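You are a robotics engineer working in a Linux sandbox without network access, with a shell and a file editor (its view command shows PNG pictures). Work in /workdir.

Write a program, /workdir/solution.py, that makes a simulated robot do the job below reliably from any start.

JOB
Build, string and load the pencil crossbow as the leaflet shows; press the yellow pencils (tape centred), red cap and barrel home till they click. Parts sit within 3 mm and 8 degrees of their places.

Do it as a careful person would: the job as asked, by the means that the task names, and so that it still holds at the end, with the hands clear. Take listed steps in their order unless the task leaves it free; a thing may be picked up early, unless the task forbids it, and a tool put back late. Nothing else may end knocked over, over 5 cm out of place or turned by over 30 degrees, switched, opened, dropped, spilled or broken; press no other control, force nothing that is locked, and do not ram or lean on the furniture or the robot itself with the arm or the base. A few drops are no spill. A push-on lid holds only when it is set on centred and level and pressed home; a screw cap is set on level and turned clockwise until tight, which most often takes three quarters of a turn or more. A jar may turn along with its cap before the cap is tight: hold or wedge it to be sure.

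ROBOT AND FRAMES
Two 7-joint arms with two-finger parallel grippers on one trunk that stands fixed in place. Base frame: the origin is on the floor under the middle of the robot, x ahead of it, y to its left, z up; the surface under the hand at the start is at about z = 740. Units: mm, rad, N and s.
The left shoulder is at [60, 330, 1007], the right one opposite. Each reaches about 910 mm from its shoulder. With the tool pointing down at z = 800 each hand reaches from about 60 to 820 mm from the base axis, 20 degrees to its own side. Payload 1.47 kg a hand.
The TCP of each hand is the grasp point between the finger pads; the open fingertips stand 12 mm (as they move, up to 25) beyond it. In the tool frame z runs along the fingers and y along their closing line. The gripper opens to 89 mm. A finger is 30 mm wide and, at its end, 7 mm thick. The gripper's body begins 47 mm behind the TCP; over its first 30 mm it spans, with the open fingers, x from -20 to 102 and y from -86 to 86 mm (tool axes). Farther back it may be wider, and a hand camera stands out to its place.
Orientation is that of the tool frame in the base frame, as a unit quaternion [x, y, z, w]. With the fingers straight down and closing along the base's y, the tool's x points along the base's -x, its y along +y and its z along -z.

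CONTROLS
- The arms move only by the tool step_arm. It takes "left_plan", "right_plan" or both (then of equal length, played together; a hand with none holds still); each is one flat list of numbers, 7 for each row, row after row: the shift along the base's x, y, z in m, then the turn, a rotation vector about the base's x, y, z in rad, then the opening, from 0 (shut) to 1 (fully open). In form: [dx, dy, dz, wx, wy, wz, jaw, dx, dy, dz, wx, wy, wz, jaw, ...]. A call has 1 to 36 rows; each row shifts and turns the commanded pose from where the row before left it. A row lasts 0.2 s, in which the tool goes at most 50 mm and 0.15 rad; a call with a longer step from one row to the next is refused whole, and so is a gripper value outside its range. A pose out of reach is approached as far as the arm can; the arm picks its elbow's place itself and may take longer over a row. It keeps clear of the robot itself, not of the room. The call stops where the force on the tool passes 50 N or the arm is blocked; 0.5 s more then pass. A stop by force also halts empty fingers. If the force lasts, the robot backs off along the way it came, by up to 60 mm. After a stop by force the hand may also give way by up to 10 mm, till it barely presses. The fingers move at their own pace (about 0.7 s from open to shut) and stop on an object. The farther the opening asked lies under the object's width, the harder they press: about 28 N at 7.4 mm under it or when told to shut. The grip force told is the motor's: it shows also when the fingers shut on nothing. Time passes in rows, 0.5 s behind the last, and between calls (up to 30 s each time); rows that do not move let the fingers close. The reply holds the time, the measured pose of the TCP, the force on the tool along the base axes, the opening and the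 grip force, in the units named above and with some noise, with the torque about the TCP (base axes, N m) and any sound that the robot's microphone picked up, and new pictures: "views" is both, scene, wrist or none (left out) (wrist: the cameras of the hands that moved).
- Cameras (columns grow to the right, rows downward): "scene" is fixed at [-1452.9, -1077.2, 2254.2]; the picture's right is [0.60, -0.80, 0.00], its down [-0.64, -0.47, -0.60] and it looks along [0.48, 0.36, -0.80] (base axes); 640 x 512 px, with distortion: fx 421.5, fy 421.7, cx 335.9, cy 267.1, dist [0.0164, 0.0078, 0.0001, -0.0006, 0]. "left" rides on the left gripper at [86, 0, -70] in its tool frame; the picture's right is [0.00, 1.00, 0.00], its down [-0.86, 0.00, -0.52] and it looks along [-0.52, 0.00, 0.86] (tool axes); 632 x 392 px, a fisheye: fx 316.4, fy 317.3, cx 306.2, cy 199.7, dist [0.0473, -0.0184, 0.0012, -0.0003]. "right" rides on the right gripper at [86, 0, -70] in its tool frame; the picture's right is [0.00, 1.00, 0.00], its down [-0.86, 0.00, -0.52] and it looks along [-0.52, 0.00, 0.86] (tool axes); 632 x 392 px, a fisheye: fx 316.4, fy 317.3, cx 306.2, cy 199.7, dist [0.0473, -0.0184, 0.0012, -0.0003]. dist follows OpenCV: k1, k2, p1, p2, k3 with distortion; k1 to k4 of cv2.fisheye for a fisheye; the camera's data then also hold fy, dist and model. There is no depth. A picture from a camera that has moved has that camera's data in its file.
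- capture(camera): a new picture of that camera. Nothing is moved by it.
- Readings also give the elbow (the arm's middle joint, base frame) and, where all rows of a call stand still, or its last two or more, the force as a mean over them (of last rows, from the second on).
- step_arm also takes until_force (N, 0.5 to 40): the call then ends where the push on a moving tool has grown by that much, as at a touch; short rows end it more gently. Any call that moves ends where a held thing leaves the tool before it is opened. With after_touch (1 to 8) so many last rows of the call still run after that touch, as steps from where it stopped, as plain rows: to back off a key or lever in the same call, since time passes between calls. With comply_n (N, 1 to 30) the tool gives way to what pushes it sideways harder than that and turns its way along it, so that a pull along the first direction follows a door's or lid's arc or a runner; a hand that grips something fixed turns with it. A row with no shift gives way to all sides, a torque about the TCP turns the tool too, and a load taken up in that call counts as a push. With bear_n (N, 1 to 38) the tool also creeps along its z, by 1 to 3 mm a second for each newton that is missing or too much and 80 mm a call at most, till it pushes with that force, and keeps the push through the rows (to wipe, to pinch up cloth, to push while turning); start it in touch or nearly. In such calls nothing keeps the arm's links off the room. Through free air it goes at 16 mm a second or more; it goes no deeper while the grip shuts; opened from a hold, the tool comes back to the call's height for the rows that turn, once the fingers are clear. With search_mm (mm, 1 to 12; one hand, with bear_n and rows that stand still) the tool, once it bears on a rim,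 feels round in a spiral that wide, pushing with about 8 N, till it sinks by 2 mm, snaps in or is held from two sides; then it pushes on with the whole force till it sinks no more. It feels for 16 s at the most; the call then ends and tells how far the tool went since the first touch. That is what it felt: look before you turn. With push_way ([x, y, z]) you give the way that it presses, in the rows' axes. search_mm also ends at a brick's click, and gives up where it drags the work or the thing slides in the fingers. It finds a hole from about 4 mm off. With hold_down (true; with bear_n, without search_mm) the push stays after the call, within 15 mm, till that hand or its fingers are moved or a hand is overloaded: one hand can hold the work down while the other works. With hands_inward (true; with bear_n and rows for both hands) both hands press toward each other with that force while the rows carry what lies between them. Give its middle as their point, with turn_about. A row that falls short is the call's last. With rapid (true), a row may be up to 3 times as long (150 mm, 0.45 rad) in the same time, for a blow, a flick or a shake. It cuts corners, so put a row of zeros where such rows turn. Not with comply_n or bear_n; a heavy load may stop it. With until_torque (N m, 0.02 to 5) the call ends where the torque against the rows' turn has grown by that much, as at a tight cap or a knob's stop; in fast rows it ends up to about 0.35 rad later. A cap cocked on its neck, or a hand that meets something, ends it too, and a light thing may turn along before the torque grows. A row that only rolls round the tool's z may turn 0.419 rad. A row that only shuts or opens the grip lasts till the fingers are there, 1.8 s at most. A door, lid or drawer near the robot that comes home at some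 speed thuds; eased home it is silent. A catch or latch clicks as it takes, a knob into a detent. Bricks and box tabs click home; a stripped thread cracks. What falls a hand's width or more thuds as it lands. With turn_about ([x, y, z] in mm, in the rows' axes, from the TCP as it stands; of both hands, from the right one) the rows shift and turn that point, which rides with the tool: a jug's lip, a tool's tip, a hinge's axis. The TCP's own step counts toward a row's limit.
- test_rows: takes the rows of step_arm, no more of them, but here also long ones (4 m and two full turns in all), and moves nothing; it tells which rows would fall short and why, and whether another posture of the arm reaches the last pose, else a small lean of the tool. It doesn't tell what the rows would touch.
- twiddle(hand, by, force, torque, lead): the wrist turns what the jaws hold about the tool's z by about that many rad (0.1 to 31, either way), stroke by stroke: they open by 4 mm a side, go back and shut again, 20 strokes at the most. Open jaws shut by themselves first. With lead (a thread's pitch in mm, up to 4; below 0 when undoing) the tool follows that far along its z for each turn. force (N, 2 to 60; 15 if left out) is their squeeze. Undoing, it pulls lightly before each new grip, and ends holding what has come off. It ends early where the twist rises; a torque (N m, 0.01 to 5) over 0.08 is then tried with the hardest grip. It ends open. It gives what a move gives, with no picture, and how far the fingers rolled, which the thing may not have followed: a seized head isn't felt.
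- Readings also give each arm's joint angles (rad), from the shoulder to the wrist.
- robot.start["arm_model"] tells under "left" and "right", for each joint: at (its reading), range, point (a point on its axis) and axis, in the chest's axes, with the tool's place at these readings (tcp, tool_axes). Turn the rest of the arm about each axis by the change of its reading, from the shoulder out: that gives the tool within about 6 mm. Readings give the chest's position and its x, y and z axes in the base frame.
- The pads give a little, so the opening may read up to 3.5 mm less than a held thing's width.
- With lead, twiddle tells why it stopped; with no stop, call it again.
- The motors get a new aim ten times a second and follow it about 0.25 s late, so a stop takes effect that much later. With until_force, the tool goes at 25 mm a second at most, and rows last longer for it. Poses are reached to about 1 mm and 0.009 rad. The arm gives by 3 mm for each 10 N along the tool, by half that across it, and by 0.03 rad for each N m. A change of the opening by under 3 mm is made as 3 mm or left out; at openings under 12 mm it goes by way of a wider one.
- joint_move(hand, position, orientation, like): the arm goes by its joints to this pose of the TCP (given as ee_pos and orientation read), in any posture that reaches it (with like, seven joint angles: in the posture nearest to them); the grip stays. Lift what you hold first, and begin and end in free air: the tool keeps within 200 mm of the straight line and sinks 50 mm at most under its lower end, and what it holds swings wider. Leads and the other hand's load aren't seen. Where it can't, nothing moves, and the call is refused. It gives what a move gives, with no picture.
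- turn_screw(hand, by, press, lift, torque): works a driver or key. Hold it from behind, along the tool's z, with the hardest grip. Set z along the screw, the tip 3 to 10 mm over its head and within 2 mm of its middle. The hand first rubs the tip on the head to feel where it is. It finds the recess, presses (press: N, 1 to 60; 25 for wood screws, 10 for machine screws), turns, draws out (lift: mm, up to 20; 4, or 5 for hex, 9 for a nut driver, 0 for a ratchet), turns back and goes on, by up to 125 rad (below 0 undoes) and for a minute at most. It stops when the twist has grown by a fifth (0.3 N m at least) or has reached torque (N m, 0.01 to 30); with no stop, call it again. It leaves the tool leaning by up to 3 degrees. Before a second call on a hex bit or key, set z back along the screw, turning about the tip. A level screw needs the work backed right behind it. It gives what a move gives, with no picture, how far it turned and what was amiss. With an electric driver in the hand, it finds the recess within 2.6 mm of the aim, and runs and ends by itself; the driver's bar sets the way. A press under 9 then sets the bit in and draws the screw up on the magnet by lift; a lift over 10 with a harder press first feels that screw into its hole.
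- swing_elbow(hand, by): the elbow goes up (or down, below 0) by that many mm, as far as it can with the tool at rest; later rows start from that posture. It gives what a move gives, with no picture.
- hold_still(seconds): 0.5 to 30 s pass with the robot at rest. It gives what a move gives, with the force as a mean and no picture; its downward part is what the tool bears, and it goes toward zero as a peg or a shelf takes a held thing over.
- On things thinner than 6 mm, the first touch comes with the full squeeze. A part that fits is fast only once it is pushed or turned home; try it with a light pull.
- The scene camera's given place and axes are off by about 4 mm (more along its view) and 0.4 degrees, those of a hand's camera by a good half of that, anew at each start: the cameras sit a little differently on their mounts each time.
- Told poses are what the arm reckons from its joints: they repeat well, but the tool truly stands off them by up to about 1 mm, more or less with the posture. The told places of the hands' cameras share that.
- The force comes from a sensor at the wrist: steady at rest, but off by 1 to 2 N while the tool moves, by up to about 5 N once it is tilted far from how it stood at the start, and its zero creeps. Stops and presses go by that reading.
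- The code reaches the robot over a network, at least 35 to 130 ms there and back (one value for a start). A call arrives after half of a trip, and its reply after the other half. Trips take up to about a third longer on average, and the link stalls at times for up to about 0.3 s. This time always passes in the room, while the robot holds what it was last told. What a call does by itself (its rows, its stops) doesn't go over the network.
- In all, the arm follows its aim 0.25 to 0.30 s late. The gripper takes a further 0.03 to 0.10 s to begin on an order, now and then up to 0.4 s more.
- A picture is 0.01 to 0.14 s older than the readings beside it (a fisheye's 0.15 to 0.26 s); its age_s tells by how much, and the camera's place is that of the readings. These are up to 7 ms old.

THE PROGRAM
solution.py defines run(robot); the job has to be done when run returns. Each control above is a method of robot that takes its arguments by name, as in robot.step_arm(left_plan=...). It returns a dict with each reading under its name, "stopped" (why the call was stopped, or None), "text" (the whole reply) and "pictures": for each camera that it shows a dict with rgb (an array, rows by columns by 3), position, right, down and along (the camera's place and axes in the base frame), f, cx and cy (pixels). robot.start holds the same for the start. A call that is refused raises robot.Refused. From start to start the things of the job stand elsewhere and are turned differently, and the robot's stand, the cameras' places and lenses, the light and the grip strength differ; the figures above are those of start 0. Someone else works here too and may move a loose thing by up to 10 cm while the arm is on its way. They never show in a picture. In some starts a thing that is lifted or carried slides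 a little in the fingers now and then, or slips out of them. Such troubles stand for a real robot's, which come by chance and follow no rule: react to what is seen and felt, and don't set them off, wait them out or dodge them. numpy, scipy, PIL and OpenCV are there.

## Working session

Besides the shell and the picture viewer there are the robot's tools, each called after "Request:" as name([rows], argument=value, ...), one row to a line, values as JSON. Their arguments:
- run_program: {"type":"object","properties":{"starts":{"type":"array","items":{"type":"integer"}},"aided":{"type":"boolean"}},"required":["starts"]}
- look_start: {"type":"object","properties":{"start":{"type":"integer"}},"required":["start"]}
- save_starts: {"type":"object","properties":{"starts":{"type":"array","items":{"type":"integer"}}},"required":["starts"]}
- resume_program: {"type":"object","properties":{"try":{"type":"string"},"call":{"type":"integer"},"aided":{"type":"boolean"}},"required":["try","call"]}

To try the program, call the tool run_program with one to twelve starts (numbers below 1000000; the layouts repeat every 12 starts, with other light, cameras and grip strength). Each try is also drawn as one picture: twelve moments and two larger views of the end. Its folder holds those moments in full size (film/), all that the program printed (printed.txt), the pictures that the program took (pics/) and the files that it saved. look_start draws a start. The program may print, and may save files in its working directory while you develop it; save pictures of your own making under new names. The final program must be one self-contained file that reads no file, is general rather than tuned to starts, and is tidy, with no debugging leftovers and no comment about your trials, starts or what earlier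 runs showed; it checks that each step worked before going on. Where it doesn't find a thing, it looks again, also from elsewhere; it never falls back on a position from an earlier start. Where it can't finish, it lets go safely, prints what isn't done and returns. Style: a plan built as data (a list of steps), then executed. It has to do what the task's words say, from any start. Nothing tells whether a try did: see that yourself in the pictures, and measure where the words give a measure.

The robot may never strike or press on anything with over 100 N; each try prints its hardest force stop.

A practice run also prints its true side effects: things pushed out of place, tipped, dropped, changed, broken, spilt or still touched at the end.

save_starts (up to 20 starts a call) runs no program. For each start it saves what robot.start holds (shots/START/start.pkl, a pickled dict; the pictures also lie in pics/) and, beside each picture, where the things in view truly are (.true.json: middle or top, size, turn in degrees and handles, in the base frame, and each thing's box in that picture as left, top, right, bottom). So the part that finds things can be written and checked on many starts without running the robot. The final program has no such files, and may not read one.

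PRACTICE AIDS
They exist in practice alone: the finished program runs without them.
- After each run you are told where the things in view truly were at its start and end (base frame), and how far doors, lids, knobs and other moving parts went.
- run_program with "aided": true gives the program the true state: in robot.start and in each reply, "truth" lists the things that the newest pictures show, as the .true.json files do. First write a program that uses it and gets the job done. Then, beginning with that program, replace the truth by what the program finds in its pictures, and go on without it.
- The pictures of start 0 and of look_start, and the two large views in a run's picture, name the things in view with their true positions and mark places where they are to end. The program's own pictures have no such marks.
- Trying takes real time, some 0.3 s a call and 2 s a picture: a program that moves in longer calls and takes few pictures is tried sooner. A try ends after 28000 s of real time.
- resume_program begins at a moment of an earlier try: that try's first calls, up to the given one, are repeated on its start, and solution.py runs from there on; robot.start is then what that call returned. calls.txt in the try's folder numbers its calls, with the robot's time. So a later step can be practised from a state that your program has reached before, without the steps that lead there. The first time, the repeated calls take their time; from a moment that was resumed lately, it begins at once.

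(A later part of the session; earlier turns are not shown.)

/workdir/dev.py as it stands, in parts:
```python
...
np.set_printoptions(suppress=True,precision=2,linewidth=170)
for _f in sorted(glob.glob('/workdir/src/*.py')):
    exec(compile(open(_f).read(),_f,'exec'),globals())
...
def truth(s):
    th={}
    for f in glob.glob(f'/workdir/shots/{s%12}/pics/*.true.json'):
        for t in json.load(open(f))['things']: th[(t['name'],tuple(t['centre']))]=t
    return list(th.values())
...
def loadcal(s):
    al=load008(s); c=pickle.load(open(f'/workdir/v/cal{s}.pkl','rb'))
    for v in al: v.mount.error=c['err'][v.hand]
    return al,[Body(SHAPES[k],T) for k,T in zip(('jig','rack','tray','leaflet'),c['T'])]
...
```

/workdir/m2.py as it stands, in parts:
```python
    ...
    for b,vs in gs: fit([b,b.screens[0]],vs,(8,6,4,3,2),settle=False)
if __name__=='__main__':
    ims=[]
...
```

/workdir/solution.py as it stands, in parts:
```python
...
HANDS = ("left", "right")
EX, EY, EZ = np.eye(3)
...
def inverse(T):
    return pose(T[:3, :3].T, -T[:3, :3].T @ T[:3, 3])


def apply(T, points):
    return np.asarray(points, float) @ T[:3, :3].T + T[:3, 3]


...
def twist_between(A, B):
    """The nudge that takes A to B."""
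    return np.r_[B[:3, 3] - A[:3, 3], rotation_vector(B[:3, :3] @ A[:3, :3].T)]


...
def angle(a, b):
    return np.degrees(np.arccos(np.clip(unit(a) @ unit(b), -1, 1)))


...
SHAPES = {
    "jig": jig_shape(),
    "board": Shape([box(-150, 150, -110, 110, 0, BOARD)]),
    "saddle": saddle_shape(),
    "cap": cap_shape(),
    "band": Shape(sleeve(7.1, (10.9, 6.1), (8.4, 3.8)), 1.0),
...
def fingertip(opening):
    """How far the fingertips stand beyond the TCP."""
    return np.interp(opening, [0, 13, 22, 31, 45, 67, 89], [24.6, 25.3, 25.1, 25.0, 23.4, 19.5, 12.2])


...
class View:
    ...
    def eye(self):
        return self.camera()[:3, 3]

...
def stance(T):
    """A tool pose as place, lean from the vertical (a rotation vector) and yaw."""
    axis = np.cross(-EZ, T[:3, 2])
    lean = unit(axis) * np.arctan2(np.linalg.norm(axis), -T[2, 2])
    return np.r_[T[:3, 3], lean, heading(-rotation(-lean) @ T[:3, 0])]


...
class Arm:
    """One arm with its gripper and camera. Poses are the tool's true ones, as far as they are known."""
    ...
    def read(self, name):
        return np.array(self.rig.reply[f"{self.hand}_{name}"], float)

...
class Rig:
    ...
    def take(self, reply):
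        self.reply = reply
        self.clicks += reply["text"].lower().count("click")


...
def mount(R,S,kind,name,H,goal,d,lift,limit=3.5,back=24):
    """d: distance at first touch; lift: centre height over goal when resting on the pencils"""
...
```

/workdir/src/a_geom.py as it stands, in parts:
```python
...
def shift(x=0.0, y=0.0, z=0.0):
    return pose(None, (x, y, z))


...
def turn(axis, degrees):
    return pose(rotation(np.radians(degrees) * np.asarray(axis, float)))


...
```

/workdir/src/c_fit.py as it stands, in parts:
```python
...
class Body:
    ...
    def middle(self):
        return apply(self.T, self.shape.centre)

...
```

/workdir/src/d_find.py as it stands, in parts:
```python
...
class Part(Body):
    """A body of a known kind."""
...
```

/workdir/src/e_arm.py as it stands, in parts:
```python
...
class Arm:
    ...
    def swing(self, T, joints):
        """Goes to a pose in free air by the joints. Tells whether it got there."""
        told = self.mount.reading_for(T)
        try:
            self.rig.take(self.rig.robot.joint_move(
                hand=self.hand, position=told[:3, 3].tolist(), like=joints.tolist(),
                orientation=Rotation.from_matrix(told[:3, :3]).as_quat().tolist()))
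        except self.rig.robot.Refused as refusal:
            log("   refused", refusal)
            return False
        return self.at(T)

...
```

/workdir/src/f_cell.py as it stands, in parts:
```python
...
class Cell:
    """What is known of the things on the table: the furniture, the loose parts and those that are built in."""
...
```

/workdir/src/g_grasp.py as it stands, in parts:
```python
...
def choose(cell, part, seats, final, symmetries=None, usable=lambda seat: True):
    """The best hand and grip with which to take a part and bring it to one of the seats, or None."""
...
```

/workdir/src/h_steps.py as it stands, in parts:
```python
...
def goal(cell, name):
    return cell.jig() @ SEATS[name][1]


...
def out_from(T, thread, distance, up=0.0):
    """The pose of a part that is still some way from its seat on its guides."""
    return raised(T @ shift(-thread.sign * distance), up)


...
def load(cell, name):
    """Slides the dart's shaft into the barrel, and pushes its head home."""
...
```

```bash
cd /workdir; cat > hx.py <<'EOF'
import pickle, time, os, sys, traceback
np.set_printoptions(suppress=True,precision=2,linewidth=170)
NAMES={'saddle':'cross saddle','cap':'cross cap','tip':'string tip','band':'wound band','peg':'banded clothes peg','yellow':'taped pencil','green':'stock pencil','barrel':'short barrel','dart':'eraser-tipped dart'}
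_H={}
def log(*a):
    if 'f' not in _H: _H['f']=open('log.txt','a')
    r=_H.get('robot'); print(f"{r.n:4d}" if r else '',*a,file=_H['f'],flush=True)
    if a and a[0]=='FAILURE': print(r.n,*a)
def rel(A,B):
    d=twist_between(np.eye(4),inverse(A)@B); return np.r_[d[:3],np.degrees(d[3:])]
def TRUTH(part):
    r=_H.get('robot'); ts=[t for t in (r.lasttruth if r else []) if NAMES[part.kind] in t['name']]
    if not ts: return ''
    t=min(ts,key=lambda t:np.linalg.norm(np.array(t['centre'])-part.middle()))
    return f"ERR {part.middle()-t['centre']} true yaw {t.get('yaw')} tilt {t.get('tilt')}"
def DESCRIBE(c):
    if c is None: return None
    U=c.T@c.grip.tool; V=c.seat.poses[-1]@c.grip.tool
    return f"{c.arm.hand} cost {c.cost:.2f} w {c.grip.width} open {c.opening} drop {c.drop} tip {apply(c.grip.tool,[0,0,fingertip(c.grip.width)])} lean {angle(U[:3,2],-EZ):.0f}>{angle(V[:3,2],-EZ):.0f} yaw {stance(U)[6]:.0f}>{stance(V)[6]:.0f} seatcost {c.seat.cost:.1f}"
def WHERE():
    return '>'.join(f.name for f in traceback.extract_tb(sys.exc_info()[2])[1:])
class Proxy:
    def __init__(s,r,n=0): s.r=r; s.n=n; s.start=r.start; s.Refused=r.Refused; s.lasttruth=[]; s.note(r.start); s.times=collections.Counter(); s.clock=r.start['clock']
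    def note(s,rep):
        if rep.get('truth'): s.lasttruth=rep['truth']
    def __getattr__(s,k):
        f=getattr(s.r,k)
        def g(**kw):
            s.n+=1; rep=f(**kw); s.note(rep)
            if k!='capture' and k!='test_rows':
                extra={a:b for a,b in rep.items() if not a.startswith(('left_','right_','chest','stopped in','stops so')) and 'joints allow' not in a and a not in('text','pictures','truth','clock') and b is not None}
                if 'by as much' in extra.get('stopped',''): del extra['stopped']
                if extra: log('   #',rep['clock'],str(extra)[:300])
            if k=='test_rows' and 'every row' not in rep['text']: log('   #',rep['text'][:200])
            return rep
        return g
_look=Arm.look
def look(self):
    v=_look(self); n=_H['robot'].n; tag=sys._getframe(1).f_code.co_name
    if tag=='inspect': tag=sys._getframe(2).f_code.co_name
    pickle.dump(dict(hand=v.hand,told=v.mount.told,merr=v.mount.error,wood=v.mount.wood,rgb=v.rgb,focal=v.focal,middle=v.middle,dist=v.dist,reading=v.reading,error=v.error,opening=v.opening,truth=_H['robot'].lasttruth,
        bodies=[(b.kind,b.T) for b in _H['cell'].bodies()],load=self.load and (self.load.kind,self.load.T)),open(f'k_{n:04d}_{tag.replace("_","")}.pkl','wb'))
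    return v
Arm.look=look
class _P(pickle.Pickler):
    def persistent_id(s,o):
        if isinstance(o,Shape): return ('shape',[k for k,v in SHAPES.items() if v is o][0])
        if isinstance(o,Proxy): return ('robot',0)
        if isinstance(o,type) and globals().get(o.__name__) is o: return ('class',o.__name__)
        if o is _H['cell'].rig.reply: return ('reply',0)
class _U(pickle.Unpickler):
    def persistent_load(s,p):
        return SHAPES[p[1]] if p[0]=='shape' else _H['robot'] if p[0]=='robot' else _H['robot'].start if p[0]=='reply' else globals()[p[1]]
_perform=perform
def perform(cell,action,name):
    k=PLAN.index((action,name)); r=_H['robot']
    if k<_H['first']: return None
    if k>=STOP_AT or r.n>MAX_CALLS: return 'dev stop'
    if k>_H['first']:
        cell.rig.take(r.hold_still(seconds=0.5)) if False else None
        _P(open(f'cp_{k:02d}.pkl','wb')).dump((cell,r.n,k,{h:cell.rig.reply[h] for h in cell.rig.reply if h not in('pictures',)})); log('CHECKPOINT',k,'cpu',round(time.process_time()))
    return _perform(cell,action,name)
_Cell=Cell; _run=run
def run(robot):
    global Cell
    r=_H['robot']=Proxy(robot); _H['first']=0
    if robot.start['clock']>1:
        cell,r.n,_H['first'],reply=_U(open(open('/workdir/resume.txt').read().strip(),'rb')).load()
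        cell.rig.reply=dict(reply,**robot.start)
    else: cell=_Cell(r,[kind for kind,_ in SEATS.values()])
    _H['cell']=cell; Cell=lambda *a:cell
    try: _run(r)
    except Exception:
        log(traceback.format_exc()); print(traceback.format_exc()[-700:])
    log('END',cell.rig.reply['clock'],'cpu',round(time.process_time())); print('calls',r.n,'cpu',round(time.process_time()))
EOF
cat > mk.py <<'EOF'
"""mk.py final | mk.py [STOP_AT [MAX_CALLS]] [extra.py ...] -> solution.py"""
import sys,glob,re
parts=[open(f).read().strip('\n') for f in sorted(glob.glob('/workdir/src/*.py'))]
args=sys.argv[1:]
if args==['final']:
    text='\n\n\n'.join(parts)+'\n'
    text=re.sub(r'(?m)^\s*?log\(.*\n','',text) if False else ''.join(l for l in text.splitlines(True) if not l.lstrip().startswith('log('))
    text=text.replace(' as refusal:',':')
else:
    nums=[int(a) for a in args if a.isdigit()]+[None]*2
    text='\n\n\n'.join(parts+[f'STOP_AT={nums[0] or 99}; MAX_CALLS={nums[1] or 9000}',open('/workdir/hx.py').read()]+[open(a).read() for a in args if not a.isdigit()])+'\n'
compile(text,'s','exec')
open('/workdir/solution.py','w').write(text)
EOF
python mk.py final && python -m pyflakes solution.py 2>&1 | head; python mk.py; tail -5 runs/018_start0/calls.txt; python - <<'EOF'
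import pickle
s=pickle.load(open('/workdir/shots/0/start.pkl','rb')); print(s.keys())
EOF
cat t6.py | head -40
```

```text
python3.13: No module named pyflakes
748 941.8 s step_arm
749 942.8 s step_arm
750 944.0 s step_arm
751 945.0 s step_arm
752 946.2 s step_arm
dict_keys(['stopped', 'text', 'clock', 'left_ee_pos', 'left_orientation', 'left_contact_force', 'left_ft_torque', 'left_opening', 'left_grip_force', 'left_joint angles', 'left_elbow', 'right_ee_pos', 'right_orientation', 'right_contact_force', 'right_ft_torque', 'right_opening', 'right_grip_force', 'right_joint angles', 'right_elbow', 'chest position', 'chest axes', 'pictures', 'arm_model'])
from dev import *
for s in map(int,sys.argv[1:]):
    al,F=loadcal(s); res=[]; k='tip'
    V=[v for v in al if v.tag==k]
    for i in range(0,len(V),3):
        vs=V[i:i+3]; t0=time.time()
        P=np.array(vs[0].raw['P'],float)
        tt=min([t for t in truth(s) if t['name']==NAMES[k]],key=lambda t:np.linalg.norm(t['centre']-P))
        sv=[v for v in al if v.tag=='survey']
        pr,yaws=part_pattern(k,17); Q=match(sv,pr,yaws,area=(P[0]-15,P[0]+15,P[1]-15,P[1]+15),count=1)[0][1][:3,3]+[0,0,17]
        bs=recognise(k,Q,vs,F); b=bs[0]
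        other=[c for c in bs if apart(b.T,c.T)[1]>10]
        fit([b],vs,(2,1.5),F); tilt=angle(b.T[:3,2],EZ)
        print(s,k,'err',apply(b.T,b.shape.centre)-tt['centre'],'tilt',round(tilt),tt['tilt'],'yaw',round(heading(b.T[:3,0])),tt['yaw'],'xz',b.T[2,:3],'merit',round(b.merit,2),round(b.agreement,2),round(b.score,2),'n',len(bs)-len(other),'next',[(round(float(c.merit),2),round(float(c.score),2),rel(b.T,c.T)[3:].round()) for c in other[:1]],round(time.time()-t0,1),flush=True)
        res.append([crop(v,P,28,260,[b] if j else [],label=s) for v,j in ((vs[0],0),(vs[0],1),(vs[1],0))])
    pickle.dump(res,open(f'v/tips{s}.pkl','wb'))
```

```bash
cd /workdir; python - <<'EOF'
import pickle
p=pickle.load(open('v/parts0.pkl','rb')); print(type(p), [ (x[0] if isinstance(x,tuple) else x) for x in p])
EOF
cat > p1.py <<'EOF'
from dev import *
import dev
exec(open('/workdir/hx.py').read().split('class Proxy')[0].replace("def log(","def log_("),dev.__dict__)
dev.VERB=1
class Fake:
    Refused=KeyError
    def __init__(s,k): s.start=pickle.load(open(f'/workdir/shots/{k}/start.pkl','rb'))
def mkcell(s):
    cell=Cell(Fake(s),[k for k,_ in SEATS.values()])
    c=pickle.load(open(f'/workdir/v/cal{s}.pkl','rb'))
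    for k,T in zip(('jig','rack','tray','leaflet'),c['T']): cell.furniture[k]=Part(k,T)
    for k,T in pickle.load(open(f'/workdir/v/parts{s}.pkl','rb')): cell.loose.append(Part(k,T))
    return cell
if __name__=='__main__':
  for s in map(int,sys.argv[1:]):
    cell=mkcell(s); print('=== layout',s)
    for action,name in PLAN:
        if action in (press,confirm): continue
        kind=SEATS[name][0]; G=goal(cell,name); t0=time.time()
        part=min((p for p in cell.loose if p.kind==kind),key=lambda p:np.linalg.norm(p.middle()-G[:3,3]))
        if action is lay: seat=Seat([G],HANDS,11*(kind in RODS),0)
        else:
            thread=THREADS[kind]; seat=Seat([out_from(G,thread,*at) for at in ((thread.rest,thread.rise),(thread.entry+4,0),(max(thread.stop,0),0))],thread.hands,0,0)
        c=choose(cell,part,[seat],True); print('      ^',name,'tilt',round(angle(part.T[:3,2],EZ)),'t',round(time.time()-t0,1))
        cell.loose.remove(part); cell.built[name]=Part(kind,G)
EOF
export OMP_NUM_THREADS=1; python p1.py 0
```

```text
<class 'list'> ['saddle', 'cap', 'band', 'band', 'peg', 'tip', 'tip']Traceback (most recent call last):
  File "/workdir/p1.py", line 16, in <module>
    cell=mkcell(s); print('=== layout',s)
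  File "/workdir/p1.py", line 12, in mkcell
    for k,T in pickle.load(open(f'/workdir/v/parts{s}.pkl','rb')): cell.loose.append(Part(k,T))
        ^^^
ValueError: too many values to unpack (expected 2)
```

```bash
cd /workdir; python - <<'EOF'
import pickle,json,glob
p=pickle.load(open('v/parts0.pkl','rb')); print(p[0])
from dev import *
for t in truth(0): print({k:v for k,v in t.items() if k!='box'})
EOF
```

```text
('saddle', array([[ 8.74059514e-01, -4.85818862e-01, -1.01788934e-06,
         3.50374600e+02],
       [ 4.85818862e-01,  8.74059514e-01, -4.47808434e-07,
        -2.67413861e+02],
       [ 1.10724964e-06, -1.03098616e-07,  1.00000000e+00,
         7.39845679e+02],
       [ 0.00000000e+00,  0.00000000e+00,  0.00000000e+00,
         1.00000000e+00]]), ['/workdir/runs/008_start0/k_015_saddle.pkl', '/workdir/runs/008_start0/k_016_saddle.pkl', '/workdir/runs/008_start0/k_017_saddle.pkl'])
{'name': 'crossbow jig', 'centre': [391.0, 184.0, 774.0], 'size': [240.0, 175.0, 68.0], 'yaw': -94.0, 'tilt': 0, 'foot_top_z': [740.0, 808.0]}
{'name': 'stock pencil', 'centre': [384.0, 457.0, 765.0], 'size': [175.0, 8.0, 7.0], 'yaw': 2.0, 'tilt': 0, 'foot_top_z': [761.0, 768.0]}
{'name': 'stock pencil', 'centre': [385.0, 417.0, 765.0], 'size': [175.0, 8.0, 7.0], 'yaw': 2.0, 'tilt': 0, 'foot_top_z': [761.0, 768.0]}
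{'name': 'cross saddle', 'centre': [350.0, -267.0, 750.0], 'size': [28.0, 28.0, 20.0], 'yaw': -61.0, 'tilt': 0, 'foot_top_z': [740.0, 760.0]}
{'name': 'wound band', 'centre': [530.0, 202.0, 746.0], 'size': [22.0, 14.0, 12.0], 'yaw': -32.0, 'tilt': 0, 'foot_top_z': [740.0, 752.0]}
{'name': 'wound band', 'centre': [405.0, -88.0, 755.0], 'size': [22.0, 14.0, 12.0], 'yaw': -90.0, 'tilt': 0, 'foot_top_z': [749.0, 761.0]}
{'name': 'banded clothes peg', 'centre': [334.0, -55.0, 763.0], 'size': [72.0, 22.0, 28.0], 'yaw': 116.0, 'tilt': 0, 'foot_top_z': [749.0, 777.0]}
{'name': 'string tip', 'centre': [333.0, 24.0, 751.0], 'size': [23.0, 23.0, 29.0], 'yaw': 16.0, 'tilt': 90, 'foot_top_z': [740.0, 763.0]}
{'name': 'string tip', 'centre': [350.0, -7.0, 763.0], 'size': [23.0, 23.0, 29.0], 'yaw': 101.0, 'tilt': 0, 'foot_top_z': [749.0, 778.0]}
{'name': 'eraser-tipped dart', 'centre': [320.0, 375.0, 766.0], 'size': [97.0, 12.0, 12.0], 'yaw': -178.0, 'tilt': 0, 'foot_top_z': [760.0, 772.0]}
{'name': 'taped pencil', 'centre': [382.0, 537.0, 765.0], 'size': [8.0, 175.0, 7.0], 'yaw': -88.0, 'tilt': 0, 'foot_top_z': [761.0, 768.0]}
{'name': 'taped pencil', 'centre': [383.0, 497.0, 765.0], 'size': [8.0, 175.0, 7.0], 'yaw': -88.0, 'tilt': 0, 'foot_top_z': [761.0, 768.0]}
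{'name': 'cross cap', 'centre': [551.0, -160.0, 754.0], 'size': [72.0, 34.0, 16.0], 'yaw': 111.0, 'tilt': 20, 'foot_top_z': [740.0, 767.0]}
{'name': 'short barrel', 'centre': [446.0, 378.0, 765.0], 'size': [80.0, 8.0, 8.0], 'yaw': 2.0, 'tilt': 14, 'foot_top_z': [760.0, 770.0]}
{'name': 'clip board', 'centre': [400.0, -103.0, 750.0], 'size': [220.0, 300.0, 19.0], 'yaw': -90.0, 'tilt': 0, 'foot_top_z': [740.0, 759.0]}
{'name': 'bowstring', 'centre': [327.0, 5.0, 753.0], 'corners': [[305.0, 10.0, 750.0], [307.0, -9.0, 750.0], [352.0, -6.0, 775.0], [344.0, 16.0, 754.0]], 'top_z': 775.0}
```

```bash
cd /workdir; python - <<'EOF'
s=open('p1.py').read()
s=s.replace("    for k,T in pickle.load(open(f'/workdir/v/parts{s}.pkl','rb')): cell.loose.append(Part(k,T))\n","""    for k,T,_ in pickle.load(open(f'/workdir/v/parts{s}.pkl','rb')): cell.loose.append(Part(k,T))
    for k in RODS:
        for t in truth(s):
            if t['name']==NAMES[k]: cell.loose.append(Part(k,shift(*t['centre'])@turn(EZ,t['yaw']+90*(k=='yellow'))@shift(*-SHAPES[k].centre)))
""")
open('p1.py','w').write(s)
EOF
export OMP_NUM_THREADS=1; python p1.py 0 | paste - - | cut -c1-210
```

```text
=== layout 0	   choose saddle final 1246 37 20 right cost 1.15 w 28 open 39 drop 0.0 tip [0.   0.   7.25] lean 0>0 yaw -151>-94 seatcost 0.0
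      ^ saddle tilt 0 t 0.4	   choose yellow final 1568 1 1 left cost 0.16 w 8 open 19 drop 0.0 tip [-72.   0.  -5.] lean 0>0 yaw -178>176 seatcost 0.0
      ^ first yellow pencil tilt 0 t 0.2	   choose yellow final 1568 354 207 left cost 2.37 w 8 open 19 drop 8.0 tip [-72.   0.  -3.] lean 0>0 yaw -178>176 seatcost 0.0
      ^ second yellow pencil tilt 0 t 3.1	   choose green final 1120 1 1 left cost 0.15 w 8 open 19 drop 0.0 tip [15.  0. -5.] lean 0>0 yaw -178>86 seatcost 0.0
      ^ first green pencil tilt 0 t 0.1	   choose green final 1120 292 148 left cost 2.33 w 8 open 19 drop 8.0 tip [15.  0. -3.] lean 0>0 yaw -178>86 seatcost 0.0
      ^ second green pencil tilt 0 t 2.4	   choose cap final 1203 145 3 right cost 2.93 w 34.2 open 45.2 drop 0.0 tip [0.  0.  3.6] lean 19>0 yaw 111>-94 seatcost 0.0
      ^ cap tilt 19 t 0.4	   choose band final 1142 52 14 right cost 1.61 w 21.8 open 32.8 drop 0.0 tip [-2.65  0.   -2.87] lean 7>7 yaw -122>176 seatcost 0.0
      ^ right band tilt 180 t 0.6	   choose band final 2036 82 18 right cost 1.00 w 21.8 open 32.8 drop 0.0 tip [-3.  0. -4.] lean 0>0 yaw 180>176 seatcost 0.0
      ^ left band tilt 0 t 0.4	   choose peg final 1104 4 2 left cost 0.91 w 21.7 open 32.7 drop 0.0 tip [ 0.  0. -7.] lean 0>0 yaw 116>-94 seatcost 0.0
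      ^ peg tilt 0 t 0.2	   choose barrel final 482 26 26 left cost 0.75 w 8 open 19 drop 0.0 tip [25.  0. -5.] lean 0>0 yaw -178>86 seatcost 0.0
      ^ barrel tilt 0 t 0.2	   choose tip final 253 253 78 None
      ^ right tip tilt 90 t 1.5	   choose tip final 0 0 0 None
      ^ left tip tilt 179 t 0.0	   choose dart final 156 4 1 left cost 0.57 w 3 open 14 drop 0.0 tip [-18.35   0.    -4.96] lean 8>7 yaw -178>-94 seatcost 0.0
      ^ dart tilt 0 t 0.0	
```

```bash
cd /workdir; python mk.py 9 700
```

```text
(no output)
```

Request:
run_program(starts=[0], aided=true)

```text
start 0: the program ran to its end; ended at 144 s after 123 calls; force stops 0; side effects: none; picture: runs/019_start0/film.png
truly, at the start (base frame, mm): crossbow jig middle [391.0, 184.0, 774.0], turned -94.0 degrees; stock pencil middle [384.0, 457.0, 765.0], turned 2.0 degrees; stock pencil middle [385.0, 417.0, 765.0], turned 2.0 degrees; cross saddle middle [350.0, -267.0, 750.0], turned -61.0 degrees; wound band middle [530.0, 202.0, 746.0], turned -32.0 degrees; wound band middle [405.0, -88.0, 755.0], turned -90.0 degrees; banded clothes peg middle [334.0, -55.0, 763.0], turned 116.0 degrees; string tip middle [333.0, 24.0, 751.0], turned 16.0 degrees; string tip middle [350.0, -7.0, 763.0], turned 101.0 degrees; eraser-tipped dart middle [320.0, 375.0, 766.0], turned -178.0 degrees; taped pencil middle [382.0, 537.0, 765.0], turned -88.0 degrees; taped pencil middle [383.0, 497.0, 765.0], turned -88.0 degrees; cross cap middle [551.0, -160.0, 754.0], turned 111.0 degrees; short barrel middle [446.0, 378.0, 765.0], turned 2.0 degrees; clip board middle [400.0, -103.0, 750.0], turned -90.0 degrees; bowstring middle [327.0, 5.0, 753.0]
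truly, at the end (base frame, mm): crossbow jig middle [391.0, 184.0, 774.0], turned -94.0 degrees; stock pencil middle [384.0, 457.0, 765.0], turned 2.0 degrees; stock pencil middle [385.0, 417.0, 765.0], turned 2.0 degrees; cross saddle middle [388.0, 140.0, 798.0], turned -4.0 degrees; wound band middle [530.0, 202.0, 746.0], turned -32.0 degrees; wound band middle [405.0, -88.0, 755.0], turned -90.0 degrees; banded clothes peg middle [334.0, -55.0, 763.0], turned 116.0 degrees; string tip middle [333.0, 24.0, 751.0], turned 16.0 degrees; string tip middle [350.0, -7.0, 763.0], turned 101.0 degrees; eraser-tipped dart middle [320.0, 375.0, 766.0], turned -178.0 degrees; taped pencil middle [382.0, 537.0, 765.0], turned -88.0 degrees; taped pencil middle [383.0, 497.0, 765.0], turned -88.0 degrees; cross cap middle [551.0, -160.0, 754.0], turned 111.0 degrees; short barrel middle [446.0, 378.0, 765.0], turned 2.0 degrees; bowstring middle [327.0, 5.0, 753.0]; clip board middle [400.0, -103.0, 750.0], turned -90.0 degrees
Traceback (most recent call last):
  File "solution.py", line 2323, in run
    try: _run(r)
         ~~~~^^^
  File "solution.py", line 2240, in run
    trouble = perform(cell, action, name)
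  File "solution.py", line 2312, in perform
    _P(open(f'cp_{k:02d}.pkl','wb')).dump((cell,r.n,k,{h:cell.rig.reply[h] for h in cell.rig.reply if h not in('pictures',)})); log('CHECKPOINT',k,'cpu',round(time.process_time()))
    ~~~~~~~~~~~~~~~~~~~~~~~~~~~~~~~~~~~~~^^^^^^^^^^^^^^^^^^^^^^^^^^^^^^^^^^^^^^^^^^^^^^^^^^^^^^^^^^^^^^^^^^^^^^^^^^^^^^^^^^^^^
_pickle.PicklingError: Can't pickle <class '<run_path>.Cell'>: import of module '<run_path>' failed

calls 123 cpu 24
```

```bash
cd /workdir; cut -c1-220 runs/019_start0/log.txt | head -90
```

```text
   0 STEP lay saddle 0 0.0
  32    furniture jig [389.44 183.54 773.84] -94.4 0.39
  32    furniture rack [373.27 454.84 753.25] -88.4 0.5
  32    furniture tray [ 397.49 -104.74  749.7 ] -90.1 0.43
  32    furniture leaflet [803.35 151.81 872.  ] -9.2 0.35
  78    calibrated 0.79 [array([-0.73, -2.01, -1.74, -0.  , -0.  , -0.  , -0.01,  0.04, -1.03,  0.03,  0.14,  0.43]), array([ 1.67,  1.45, -0.84,  0.  ,  0.  , -0.  , -0.01, -0.54, -2.13, -0.03, -0.14,  0.63])]
  78       moved jig [-0.47  1.7  -0.    0.    0.    0.49]
  78       refit rack 0.68 2999
  78       moved rack [-1.52  0.51  0.    0.    0.    0.1 ]
  78       refit tray 0.71 1055
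  78       moved tray [-0.94  2.12  0.    0.   -0.    0.09]
  78       sight saddle 0.94 [ 343.46 -265.81  757.  ]
  78       fit saddle [ 349.03 -268.57  750.65] tilt 0 [0.82 0.54 2.23]
  78       sight cap 0.98 [ 553.46 -178.81  757.  ]
  78       fit cap [ 550.21 -160.97  753.38] tilt 9 [0.57 0.47 1.59]
  78       sight tip 0.98 [346.46 -13.81 757.  ]
  78       fit tip [349.6   -7.42 763.76] tilt 0 [0.73 0.48 1.9 ]
  78       sight tip 0.93 [334.46  31.19 757.  ]
  78       fit tip [332.    23.58 752.42] tilt 90 [0.73 0.41 1.73]
  78       sight yellow 0.94 [382.46 538.19 765.  ]
  78       fit yellow [380.74 532.71 772.22] tilt 0 [0.66 0.54 1.19]
  78       sight yellow 0.9 [382.46 499.19 765.  ]
  78       fit yellow [381.88 494.03 770.88] tilt 0 [0.66 0.54 1.2 ]
  78       sight green 0.92 [385.46 418.19 765.  ]
  78       fit green [384.66 415.72 768.81] tilt 0 [0.66 0.72 1.38]
  78       sight green 0.92 [382.46 457.19 765.  ]
  78       fit green [382.6  454.98 769.77] tilt 0 [0.68 0.71 1.4 ]
  78       sight barrel 0.4 [448.46 379.19 765.  ]
  78       fit barrel [445.53 376.97 768.81] tilt 1 [0.83 0.39 1.22]
  78       sight dart 2.03 [319.46 376.19 765.  ]
  78       fit dart [319.07 373.94 770.  ] tilt 0 [0.83 0.34 1.17]
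  78       sight peg 0.71 [331.46 -55.81 757.  ]
  78       sight peg 0.51 [322.46 -25.81 757.  ]
  78       sight peg 0.45 [346.46 -82.81 757.  ]
  78       sight peg 0.4 [511.46 202.19 757.  ]
  78       sight peg 0.39 [400.46 -88.81 757.  ]
  78       fit peg [333.23 -55.31 763.69] tilt 0 [0.63 0.22 0.92]
  78       fit peg [327.54 -42.98 761.24] tilt 0 [0.48 0.16 0.7 ]
  78       fit peg [342.92 -73.61 762.93] tilt 0 [0.36 0.13 0.55]
  78       fit peg [499.61 196.69 754.2 ] tilt 103 [0.12 0.07 0.19]
  78       fit peg [416.1  -87.63 749.95] tilt 173 [ 0.31  0.12 -0.21]
  78       sight band 0.69 [400.46 -88.81 757.  ]
  78       fit band [404.74 -88.64 756.14] tilt 180 [0.67 0.24 0.98]
  78       sight band 0.61 [529.46 199.19 757.  ]
  78       fit band [529.52 200.9  748.91] tilt 180 [0.71 0.29 1.05]
  92       refit tray 0.72 297
  92       moved tray [-1.02 -0.47  0.   -0.    0.   -0.01]
  92       sight saddle 0.96 [ 352.03 -265.57  745.  ]
  92       fit saddle [ 349.23 -267.52  749.84] tilt 0 [0.73 0.62 2.25]
  92    studied saddle [ 349.07 -267.5   749.61] tilt 0.0 yaw 29.0 0.76 ERR [-0.93 -0.5  -0.39] true yaw -61.0 tilt 0
  92    choose saddle final 1246 37 20 right cost 1.15 w 28 open 39 drop 0.0 tip [0.   0.   7.25] lean 0>0 yaw -151>-94 seatcost 0.0
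  96    last look [-0.12  0.2   0.    0.   -0.06  0.06] 0.83 0.76
 103    picked [ 0.64  0.49 -0.29 -0.    0.   -0.18] opening 28.1 width 28 force [-0.4  0.2 -0.1]
 108       refit jig 0.74 606
 108       moved jig [ 0.43 -0.36 -0.    0.   -0.   -0.01]
 108    in hand [ 0.57 -0.   -0.11  0.01  0.1  -0.02] 0.7 slid [ 1.25 -0.04 -0.96  0.02  0.28 -0.01] 0.72 view [0.   0.   0.34] ERR [-0.63 -0.34 -1.09] true yaw -4.0 tilt 0
 114    lowered [ 0.23  0.33 -0.85 -0.15  0.1   0.13] touch
 123       refit jig 0.81 1302
 123       moved jig [-0.61  0.23  0.    0.    0.    0.04]
 123    verify saddle [-0.33  0.14 -0.05  0.4   0.52  0.44] [0.73, 0.73] ERR [-0.36 -0.57 -0.3 ] true yaw -4.0 tilt 0
 123 Traceback (most recent call last):
  File "solution.py", line 2323, in run
    try: _run(r)
         ~~~~^^^
  File "solution.py", line 2240, in run
    trouble = perform(cell, action, name)
  File "solution.py", line 2312, in perform
    _P(open(f'cp_{k:02d}.pkl','wb')).dump((cell,r.n,k,{h:cell.rig.reply[h] for h in cell.rig.reply if h not in('pictures',)})); log('CHECKPOINT',k,'cpu',round(time.process_time()))
    ~~~~~~~~~~~~~~~~~~~~~~~~~~~~~~~~~~~~~^^^^^^^^^^^^^^^^^^^^^^^^^^^^^^^^^^^^^^^^^^^^^^^^^^^^^^^^^^^^^^^^^^^^^^^^^^^^^^^^^^^^^
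_pickle.PicklingError: Can't pickle <class '<run_path>.Cell'>: import of module '<run_path>' failed

 123 END 143.5 cpu 24
```

```bash
cd /workdir; python - <<'EOF'
s=open('hx.py').read()
s=s.replace("        if isinstance(o,type) and","        if o is _Cell: return ('class','_Cell')\n        if isinstance(o,type) and")
s=s.replace("        cell.rig.take(r.hold_still(seconds=0.5)) if False else None\n","")
open('hx.py','w').write(s)
EOF
cat > lg.sh <<'EOF'
#!/bin/bash
# lg.sh run_start [from [to]] : condensed log
awk -v a=${2:-0} -v b=${3:-99999} '($1+0>=a && $1+0<=b) || $1!~/^[0-9]+$/' /workdir/runs/$1/log.txt | grep -v -E "${SKIP:- sight | fit | refit | moved | slide |CHECKPOINT}" | sed -E 's/ +/ /g; s/\[ /[/g; s/ \]/]/g' | cut -c1-${W:-190}
EOF
chmod +x lg.sh; python mk.py 99 2500
```

```text
(no output)
```

Request:
run_program(starts=[0,3,6], aided=true)

```text
start 0: the program ran to its end; ended at 1964 s after 1530 calls; force stops 0; side effects: none; picture: runs/020_start0/film.png
truly, at the start (base frame, mm): crossbow jig middle [391.0, 184.0, 774.0], turned -94.0 degrees; stock pencil middle [384.0, 457.0, 765.0], turned 2.0 degrees; stock pencil middle [385.0, 417.0, 765.0], turned 2.0 degrees; cross saddle middle [350.0, -267.0, 750.0], turned -61.0 degrees; wound band middle [530.0, 202.0, 746.0], turned -32.0 degrees; wound band middle [405.0, -88.0, 755.0], turned -90.0 degrees; banded clothes peg middle [334.0, -55.0, 763.0], turned 116.0 degrees; string tip middle [333.0, 24.0, 751.0], turned 16.0 degrees; string tip middle [350.0, -7.0, 763.0], turned 101.0 degrees; eraser-tipped dart middle [320.0, 375.0, 766.0], turned -178.0 degrees; taped pencil middle [382.0, 537.0, 765.0], turned -88.0 degrees; taped pencil middle [383.0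, 497.0, 765.0], turned -88.0 degrees; cross cap middle [551.0, -160.0, 754.0], turned 111.0 degrees; short barrel middle [446.0, 378.0, 765.0], turned 2.0 degrees; clip board middle [400.0, -103.0, 750.0], turned -90.0 degrees; bowstring middle [327.0, 5.0, 753.0]
truly, at the end (base frame, mm): crossbow jig middle [385.0, 174.0, 774.0], turned -98.0 degrees; stock pencil middle [449.0, 49.0, 771.0], turned 86.0 degrees; stock pencil middle [442.0, 51.0, 775.0], turned 86.0 degrees; cross saddle middle [448.0, 126.0, 784.0], turned -180.0 degrees; wound band middle [469.0, 127.0, 772.0], turned -91.0 degrees; wound band middle [354.0, 125.0, 831.0], turned 51.0 degrees; banded clothes peg middle [411.0, -38.0, 763.0], turned 108.0 degrees; string tip middle [413.0, 189.0, 777.0], turned 76.0 degrees; string tip middle [489.0, 127.0, 770.0], turned 91.0 degrees; eraser-tipped dart middle [346.0, 375.0, 764.0], turned -176.0 degrees; taped pencil middle [410.0, 123.0, 800.0], turned 88.0 degrees; taped pencil middle [411.0, 129.0, 804.0], turned 86.0 degrees; cross cap middle [455.0, 142.0, 798.0], turned 85.0 degrees; short barrel middle [460.0, 170.0, 809.0], turned 85.0 degrees; pencil board middle [374.0, 457.0, 753.0], turned -88.0 degrees; bowstring middle [456.0, 172.0, 782.0]
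493 FAILURE the left band has slid too far in the fingers thread_on>mount>enter
864 FAILURE the jig is not where it was thread_on>mount>enter>sight_load
1071 FAILURE the left tip does not go on thread_on>mount>enter
1170 FAILURE the left tip is not in its place thread_on>verify
1323 FAILURE the left tip is not in its place thread_on>verify
1443 FAILURE the jig is not where it was thread_on>verify
1503 FAILURE the fingers did not get hold of the tip thread_on>mount>fetch>restage>pick
1526 FAILURE the fingers did not get hold of the tip thread_on>mount>fetch>restage>pick
Stopped because the fingers did not get hold of the tip. Not done: thread_on left tip; load dart; confirm right band; confirm left band; confirm right tip; confirm left tip; confirm peg
calls 1530 cpu 189

start 3: the program ran to its end; ended at 1621 s after 1295 calls; force stops 0; side effects: none; picture: runs/020_start3/film.png
truly, at the start (base frame, mm): crossbow jig middle [531.0, 130.0, 774.0], turned -76.0 degrees; stock pencil middle [494.0, 421.0, 765.0], turned 2.0 degrees; stock pencil middle [495.0, 381.0, 765.0], turned 2.0 degrees; cross saddle middle [690.0, -257.0, 750.0], turned 95.0 degrees; wound band middle [610.0, -324.0, 746.0], turned 137.0 degrees; wound band middle [498.0, -127.0, 755.0], turned -92.0 degrees; banded clothes peg middle [350.0, -219.0, 763.0], turned -49.0 degrees; string tip middle [523.0, -112.0, 763.0], turned 56.0 degrees; string tip middle [587.0, -170.0, 757.0], turned 18.0 degrees; eraser-tipped dart middle [430.0, 339.0, 766.0], turned -178.0 degrees; taped pencil middle [491.0, 501.0, 765.0], turned -88.0 degrees; taped pencil middle [492.0, 461.0, 765.0], turned -88.0 degrees; cross cap middle [577.0, -67.0, 757.0], turned -91.0 degrees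; short barrel middle [556.0, 342.0, 765.0], turned 2.0 degrees; clip board middle [493.0, -142.0, 750.0], turned -92.0 degrees; bowstring middle [544.0, -155.0, 753.0]
truly, at the end (base frame, mm): crossbow jig middle [532.0, 130.0, 774.0], turned -75.0 degrees; stock pencil middle [523.0, 146.0, 804.0], turned -75.0 degrees; stock pencil middle [531.0, 148.0, 804.0], turned -75.0 degrees; cross saddle middle [543.0, 86.0, 798.0], turned 105.0 degrees; wound band middle [595.0, 100.0, 796.0], turned 105.0 degrees; wound band middle [489.0, 72.0, 796.0], turned -74.0 degrees; banded clothes peg middle [505.0, 230.0, 811.0], turned -75.0 degrees; string tip middle [524.0, -113.0, 763.0], turned 57.0 degrees; string tip middle [587.0, -170.0, 757.0], turned 18.0 degrees; eraser-tipped dart middle [430.0, 337.0, 766.0], turned -179.0 degrees; taped pencil middle [542.0, 90.0, 797.0], turned -75.0 degrees; taped pencil middle [544.0, 82.0, 797.0], turned -75.0 degrees; cross cap middle [548.0, 68.0, 810.0], turned -75.0 degrees; short barrel middle [556.0, 339.0, 765.0], turned 2.0 degrees; pencil board middle [484.0, 418.0, 753.0], turned -88.0 degrees
146 FAILURE the fingers did not get hold of the yellow lay>fetch>pick
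498 FAILURE the band is not where it was thread_on>mount>fetch>pick
682 FAILURE the fingers did not get hold of the barrel lay>fetch>pick
702 FAILURE the fingers did not get hold of the barrel lay>fetch>pick
722 FAILURE the fingers did not get hold of the barrel lay>fetch>pick
778 FAILURE the fingers did not get hold of the barrel lay>fetch>pick
798 FAILURE the fingers did not get hold of the barrel lay>fetch>pick
1061 FAILURE no barrel was found lay>locate
1292 FAILURE no barrel was found lay>locate
Stopped because no barrel was found. Not done: lay barrel; press barrel; thread_on right tip; thread_on left tip; load dart; confirm right band; confirm left band; confirm right tip; confirm left tip; confirm peg
calls 1295 cpu 230

start 6: the program ran to its end; ended at 1702 s after 1392 calls; force stops 0; side effects: none; picture: runs/020_start6/film.png
truly, at the start (base frame, mm): crossbow jig middle [482.0, 93.0, 774.0], turned -91.0 degrees; stock pencil middle [485.0, 366.0, 765.0], turned 7.0 degrees; stock pencil middle [490.0, 327.0, 765.0], turned 7.0 degrees; cross saddle middle [431.0, -72.0, 755.0], turned -92.0 degrees; wound band middle [357.0, 76.0, 746.0], turned 101.0 degrees; wound band middle [436.0, -179.0, 755.0], turned -93.0 degrees; banded clothes peg middle [517.0, -216.0, 763.0], turned 68.0 degrees; string tip middle [369.0, -90.0, 766.0], turned 132.0 degrees; string tip middle [355.0, -235.0, 763.0], turned 129.0 degrees; eraser-tipped dart middle [430.0, 279.0, 766.0], turned -173.0 degrees; taped pencil middle [475.0, 446.0, 765.0], turned -83.0 degrees; taped pencil middle [480.0, 406.0, 765.0], turned -83.0 degrees; cross cap middle [677.0, -305.0, 748.0], turned -110.0 degrees; short barrel middle [555.0, 294.0, 765.0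], turned 7.0 degrees; bowstring middle [362.0, -162.0, 775.0]; clip board middle [431.0, -193.0, 750.0], turned -93.0 degrees
truly, at the end (base frame, mm): crossbow jig middle [480.0, 91.0, 774.0], turned -93.0 degrees; stock pencil middle [477.0, 109.0, 804.0], turned -93.0 degrees; stock pencil middle [485.0, 109.0, 804.0], turned -93.0 degrees; cross saddle middle [478.0, 46.0, 798.0], turned -93.0 degrees; wound band middle [532.0, 43.0, 796.0], turned 87.0 degrees; wound band middle [424.0, 48.0, 796.0], turned -92.0 degrees; banded clothes peg middle [485.0, 194.0, 811.0], turned -92.0 degrees; string tip middle [369.0, -90.0, 766.0], turned 132.0 degrees; string tip middle [355.0, -235.0, 763.0], turned 129.0 degrees; eraser-tipped dart middle [430.0, 279.0, 766.0], turned -172.0 degrees; taped pencil middle [478.0, 50.0, 797.0], turned -93.0 degrees; taped pencil middle [477.0, 42.0, 797.0], turned -93.0 degrees; cross cap middle [477.0, 27.0, 810.0], turned -93.0 degrees; short barrel middle [555.0, 295.0, 765.0], turned 7.0 degrees; pencil board middle [475.0, 366.0, 753.0], turned -83.0 degrees; bowstring middle [362.0, -162.0, 775.0]
163 FAILURE the first yellow pencil is not in its place lay>verify
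245 FAILURE the second yellow pencil is not in its place lay>verify
590 FAILURE the left band has slid too far in the fingers thread_on>mount>enter
688 FAILURE the left band is not in its place thread_on>verify
852 FAILURE the fingers did not get hold of the barrel lay>fetch>pick
962 FAILURE the right hand found no way to its aim lay>locate>study>inspect>travel
988 FAILURE the right hand found no way to its aim lay>locate>study>inspect>travel
1125 FAILURE the right hand found no way to its aim lay>locate>study>inspect>travel
1147 FAILURE the right hand found no way to its aim lay>locate>study>inspect>travel
1223 FAILURE the left hand found no way to its aim lay>fetch>pick>travel
1389 FAILURE no barrel was found lay>locate
Stopped because no barrel was found. Not done: lay barrel; press barrel; thread_on right tip; thread_on left tip; load dart; confirm right band; confirm left band; confirm right tip; confirm left tip; confirm peg
calls 1392 cpu 218
```

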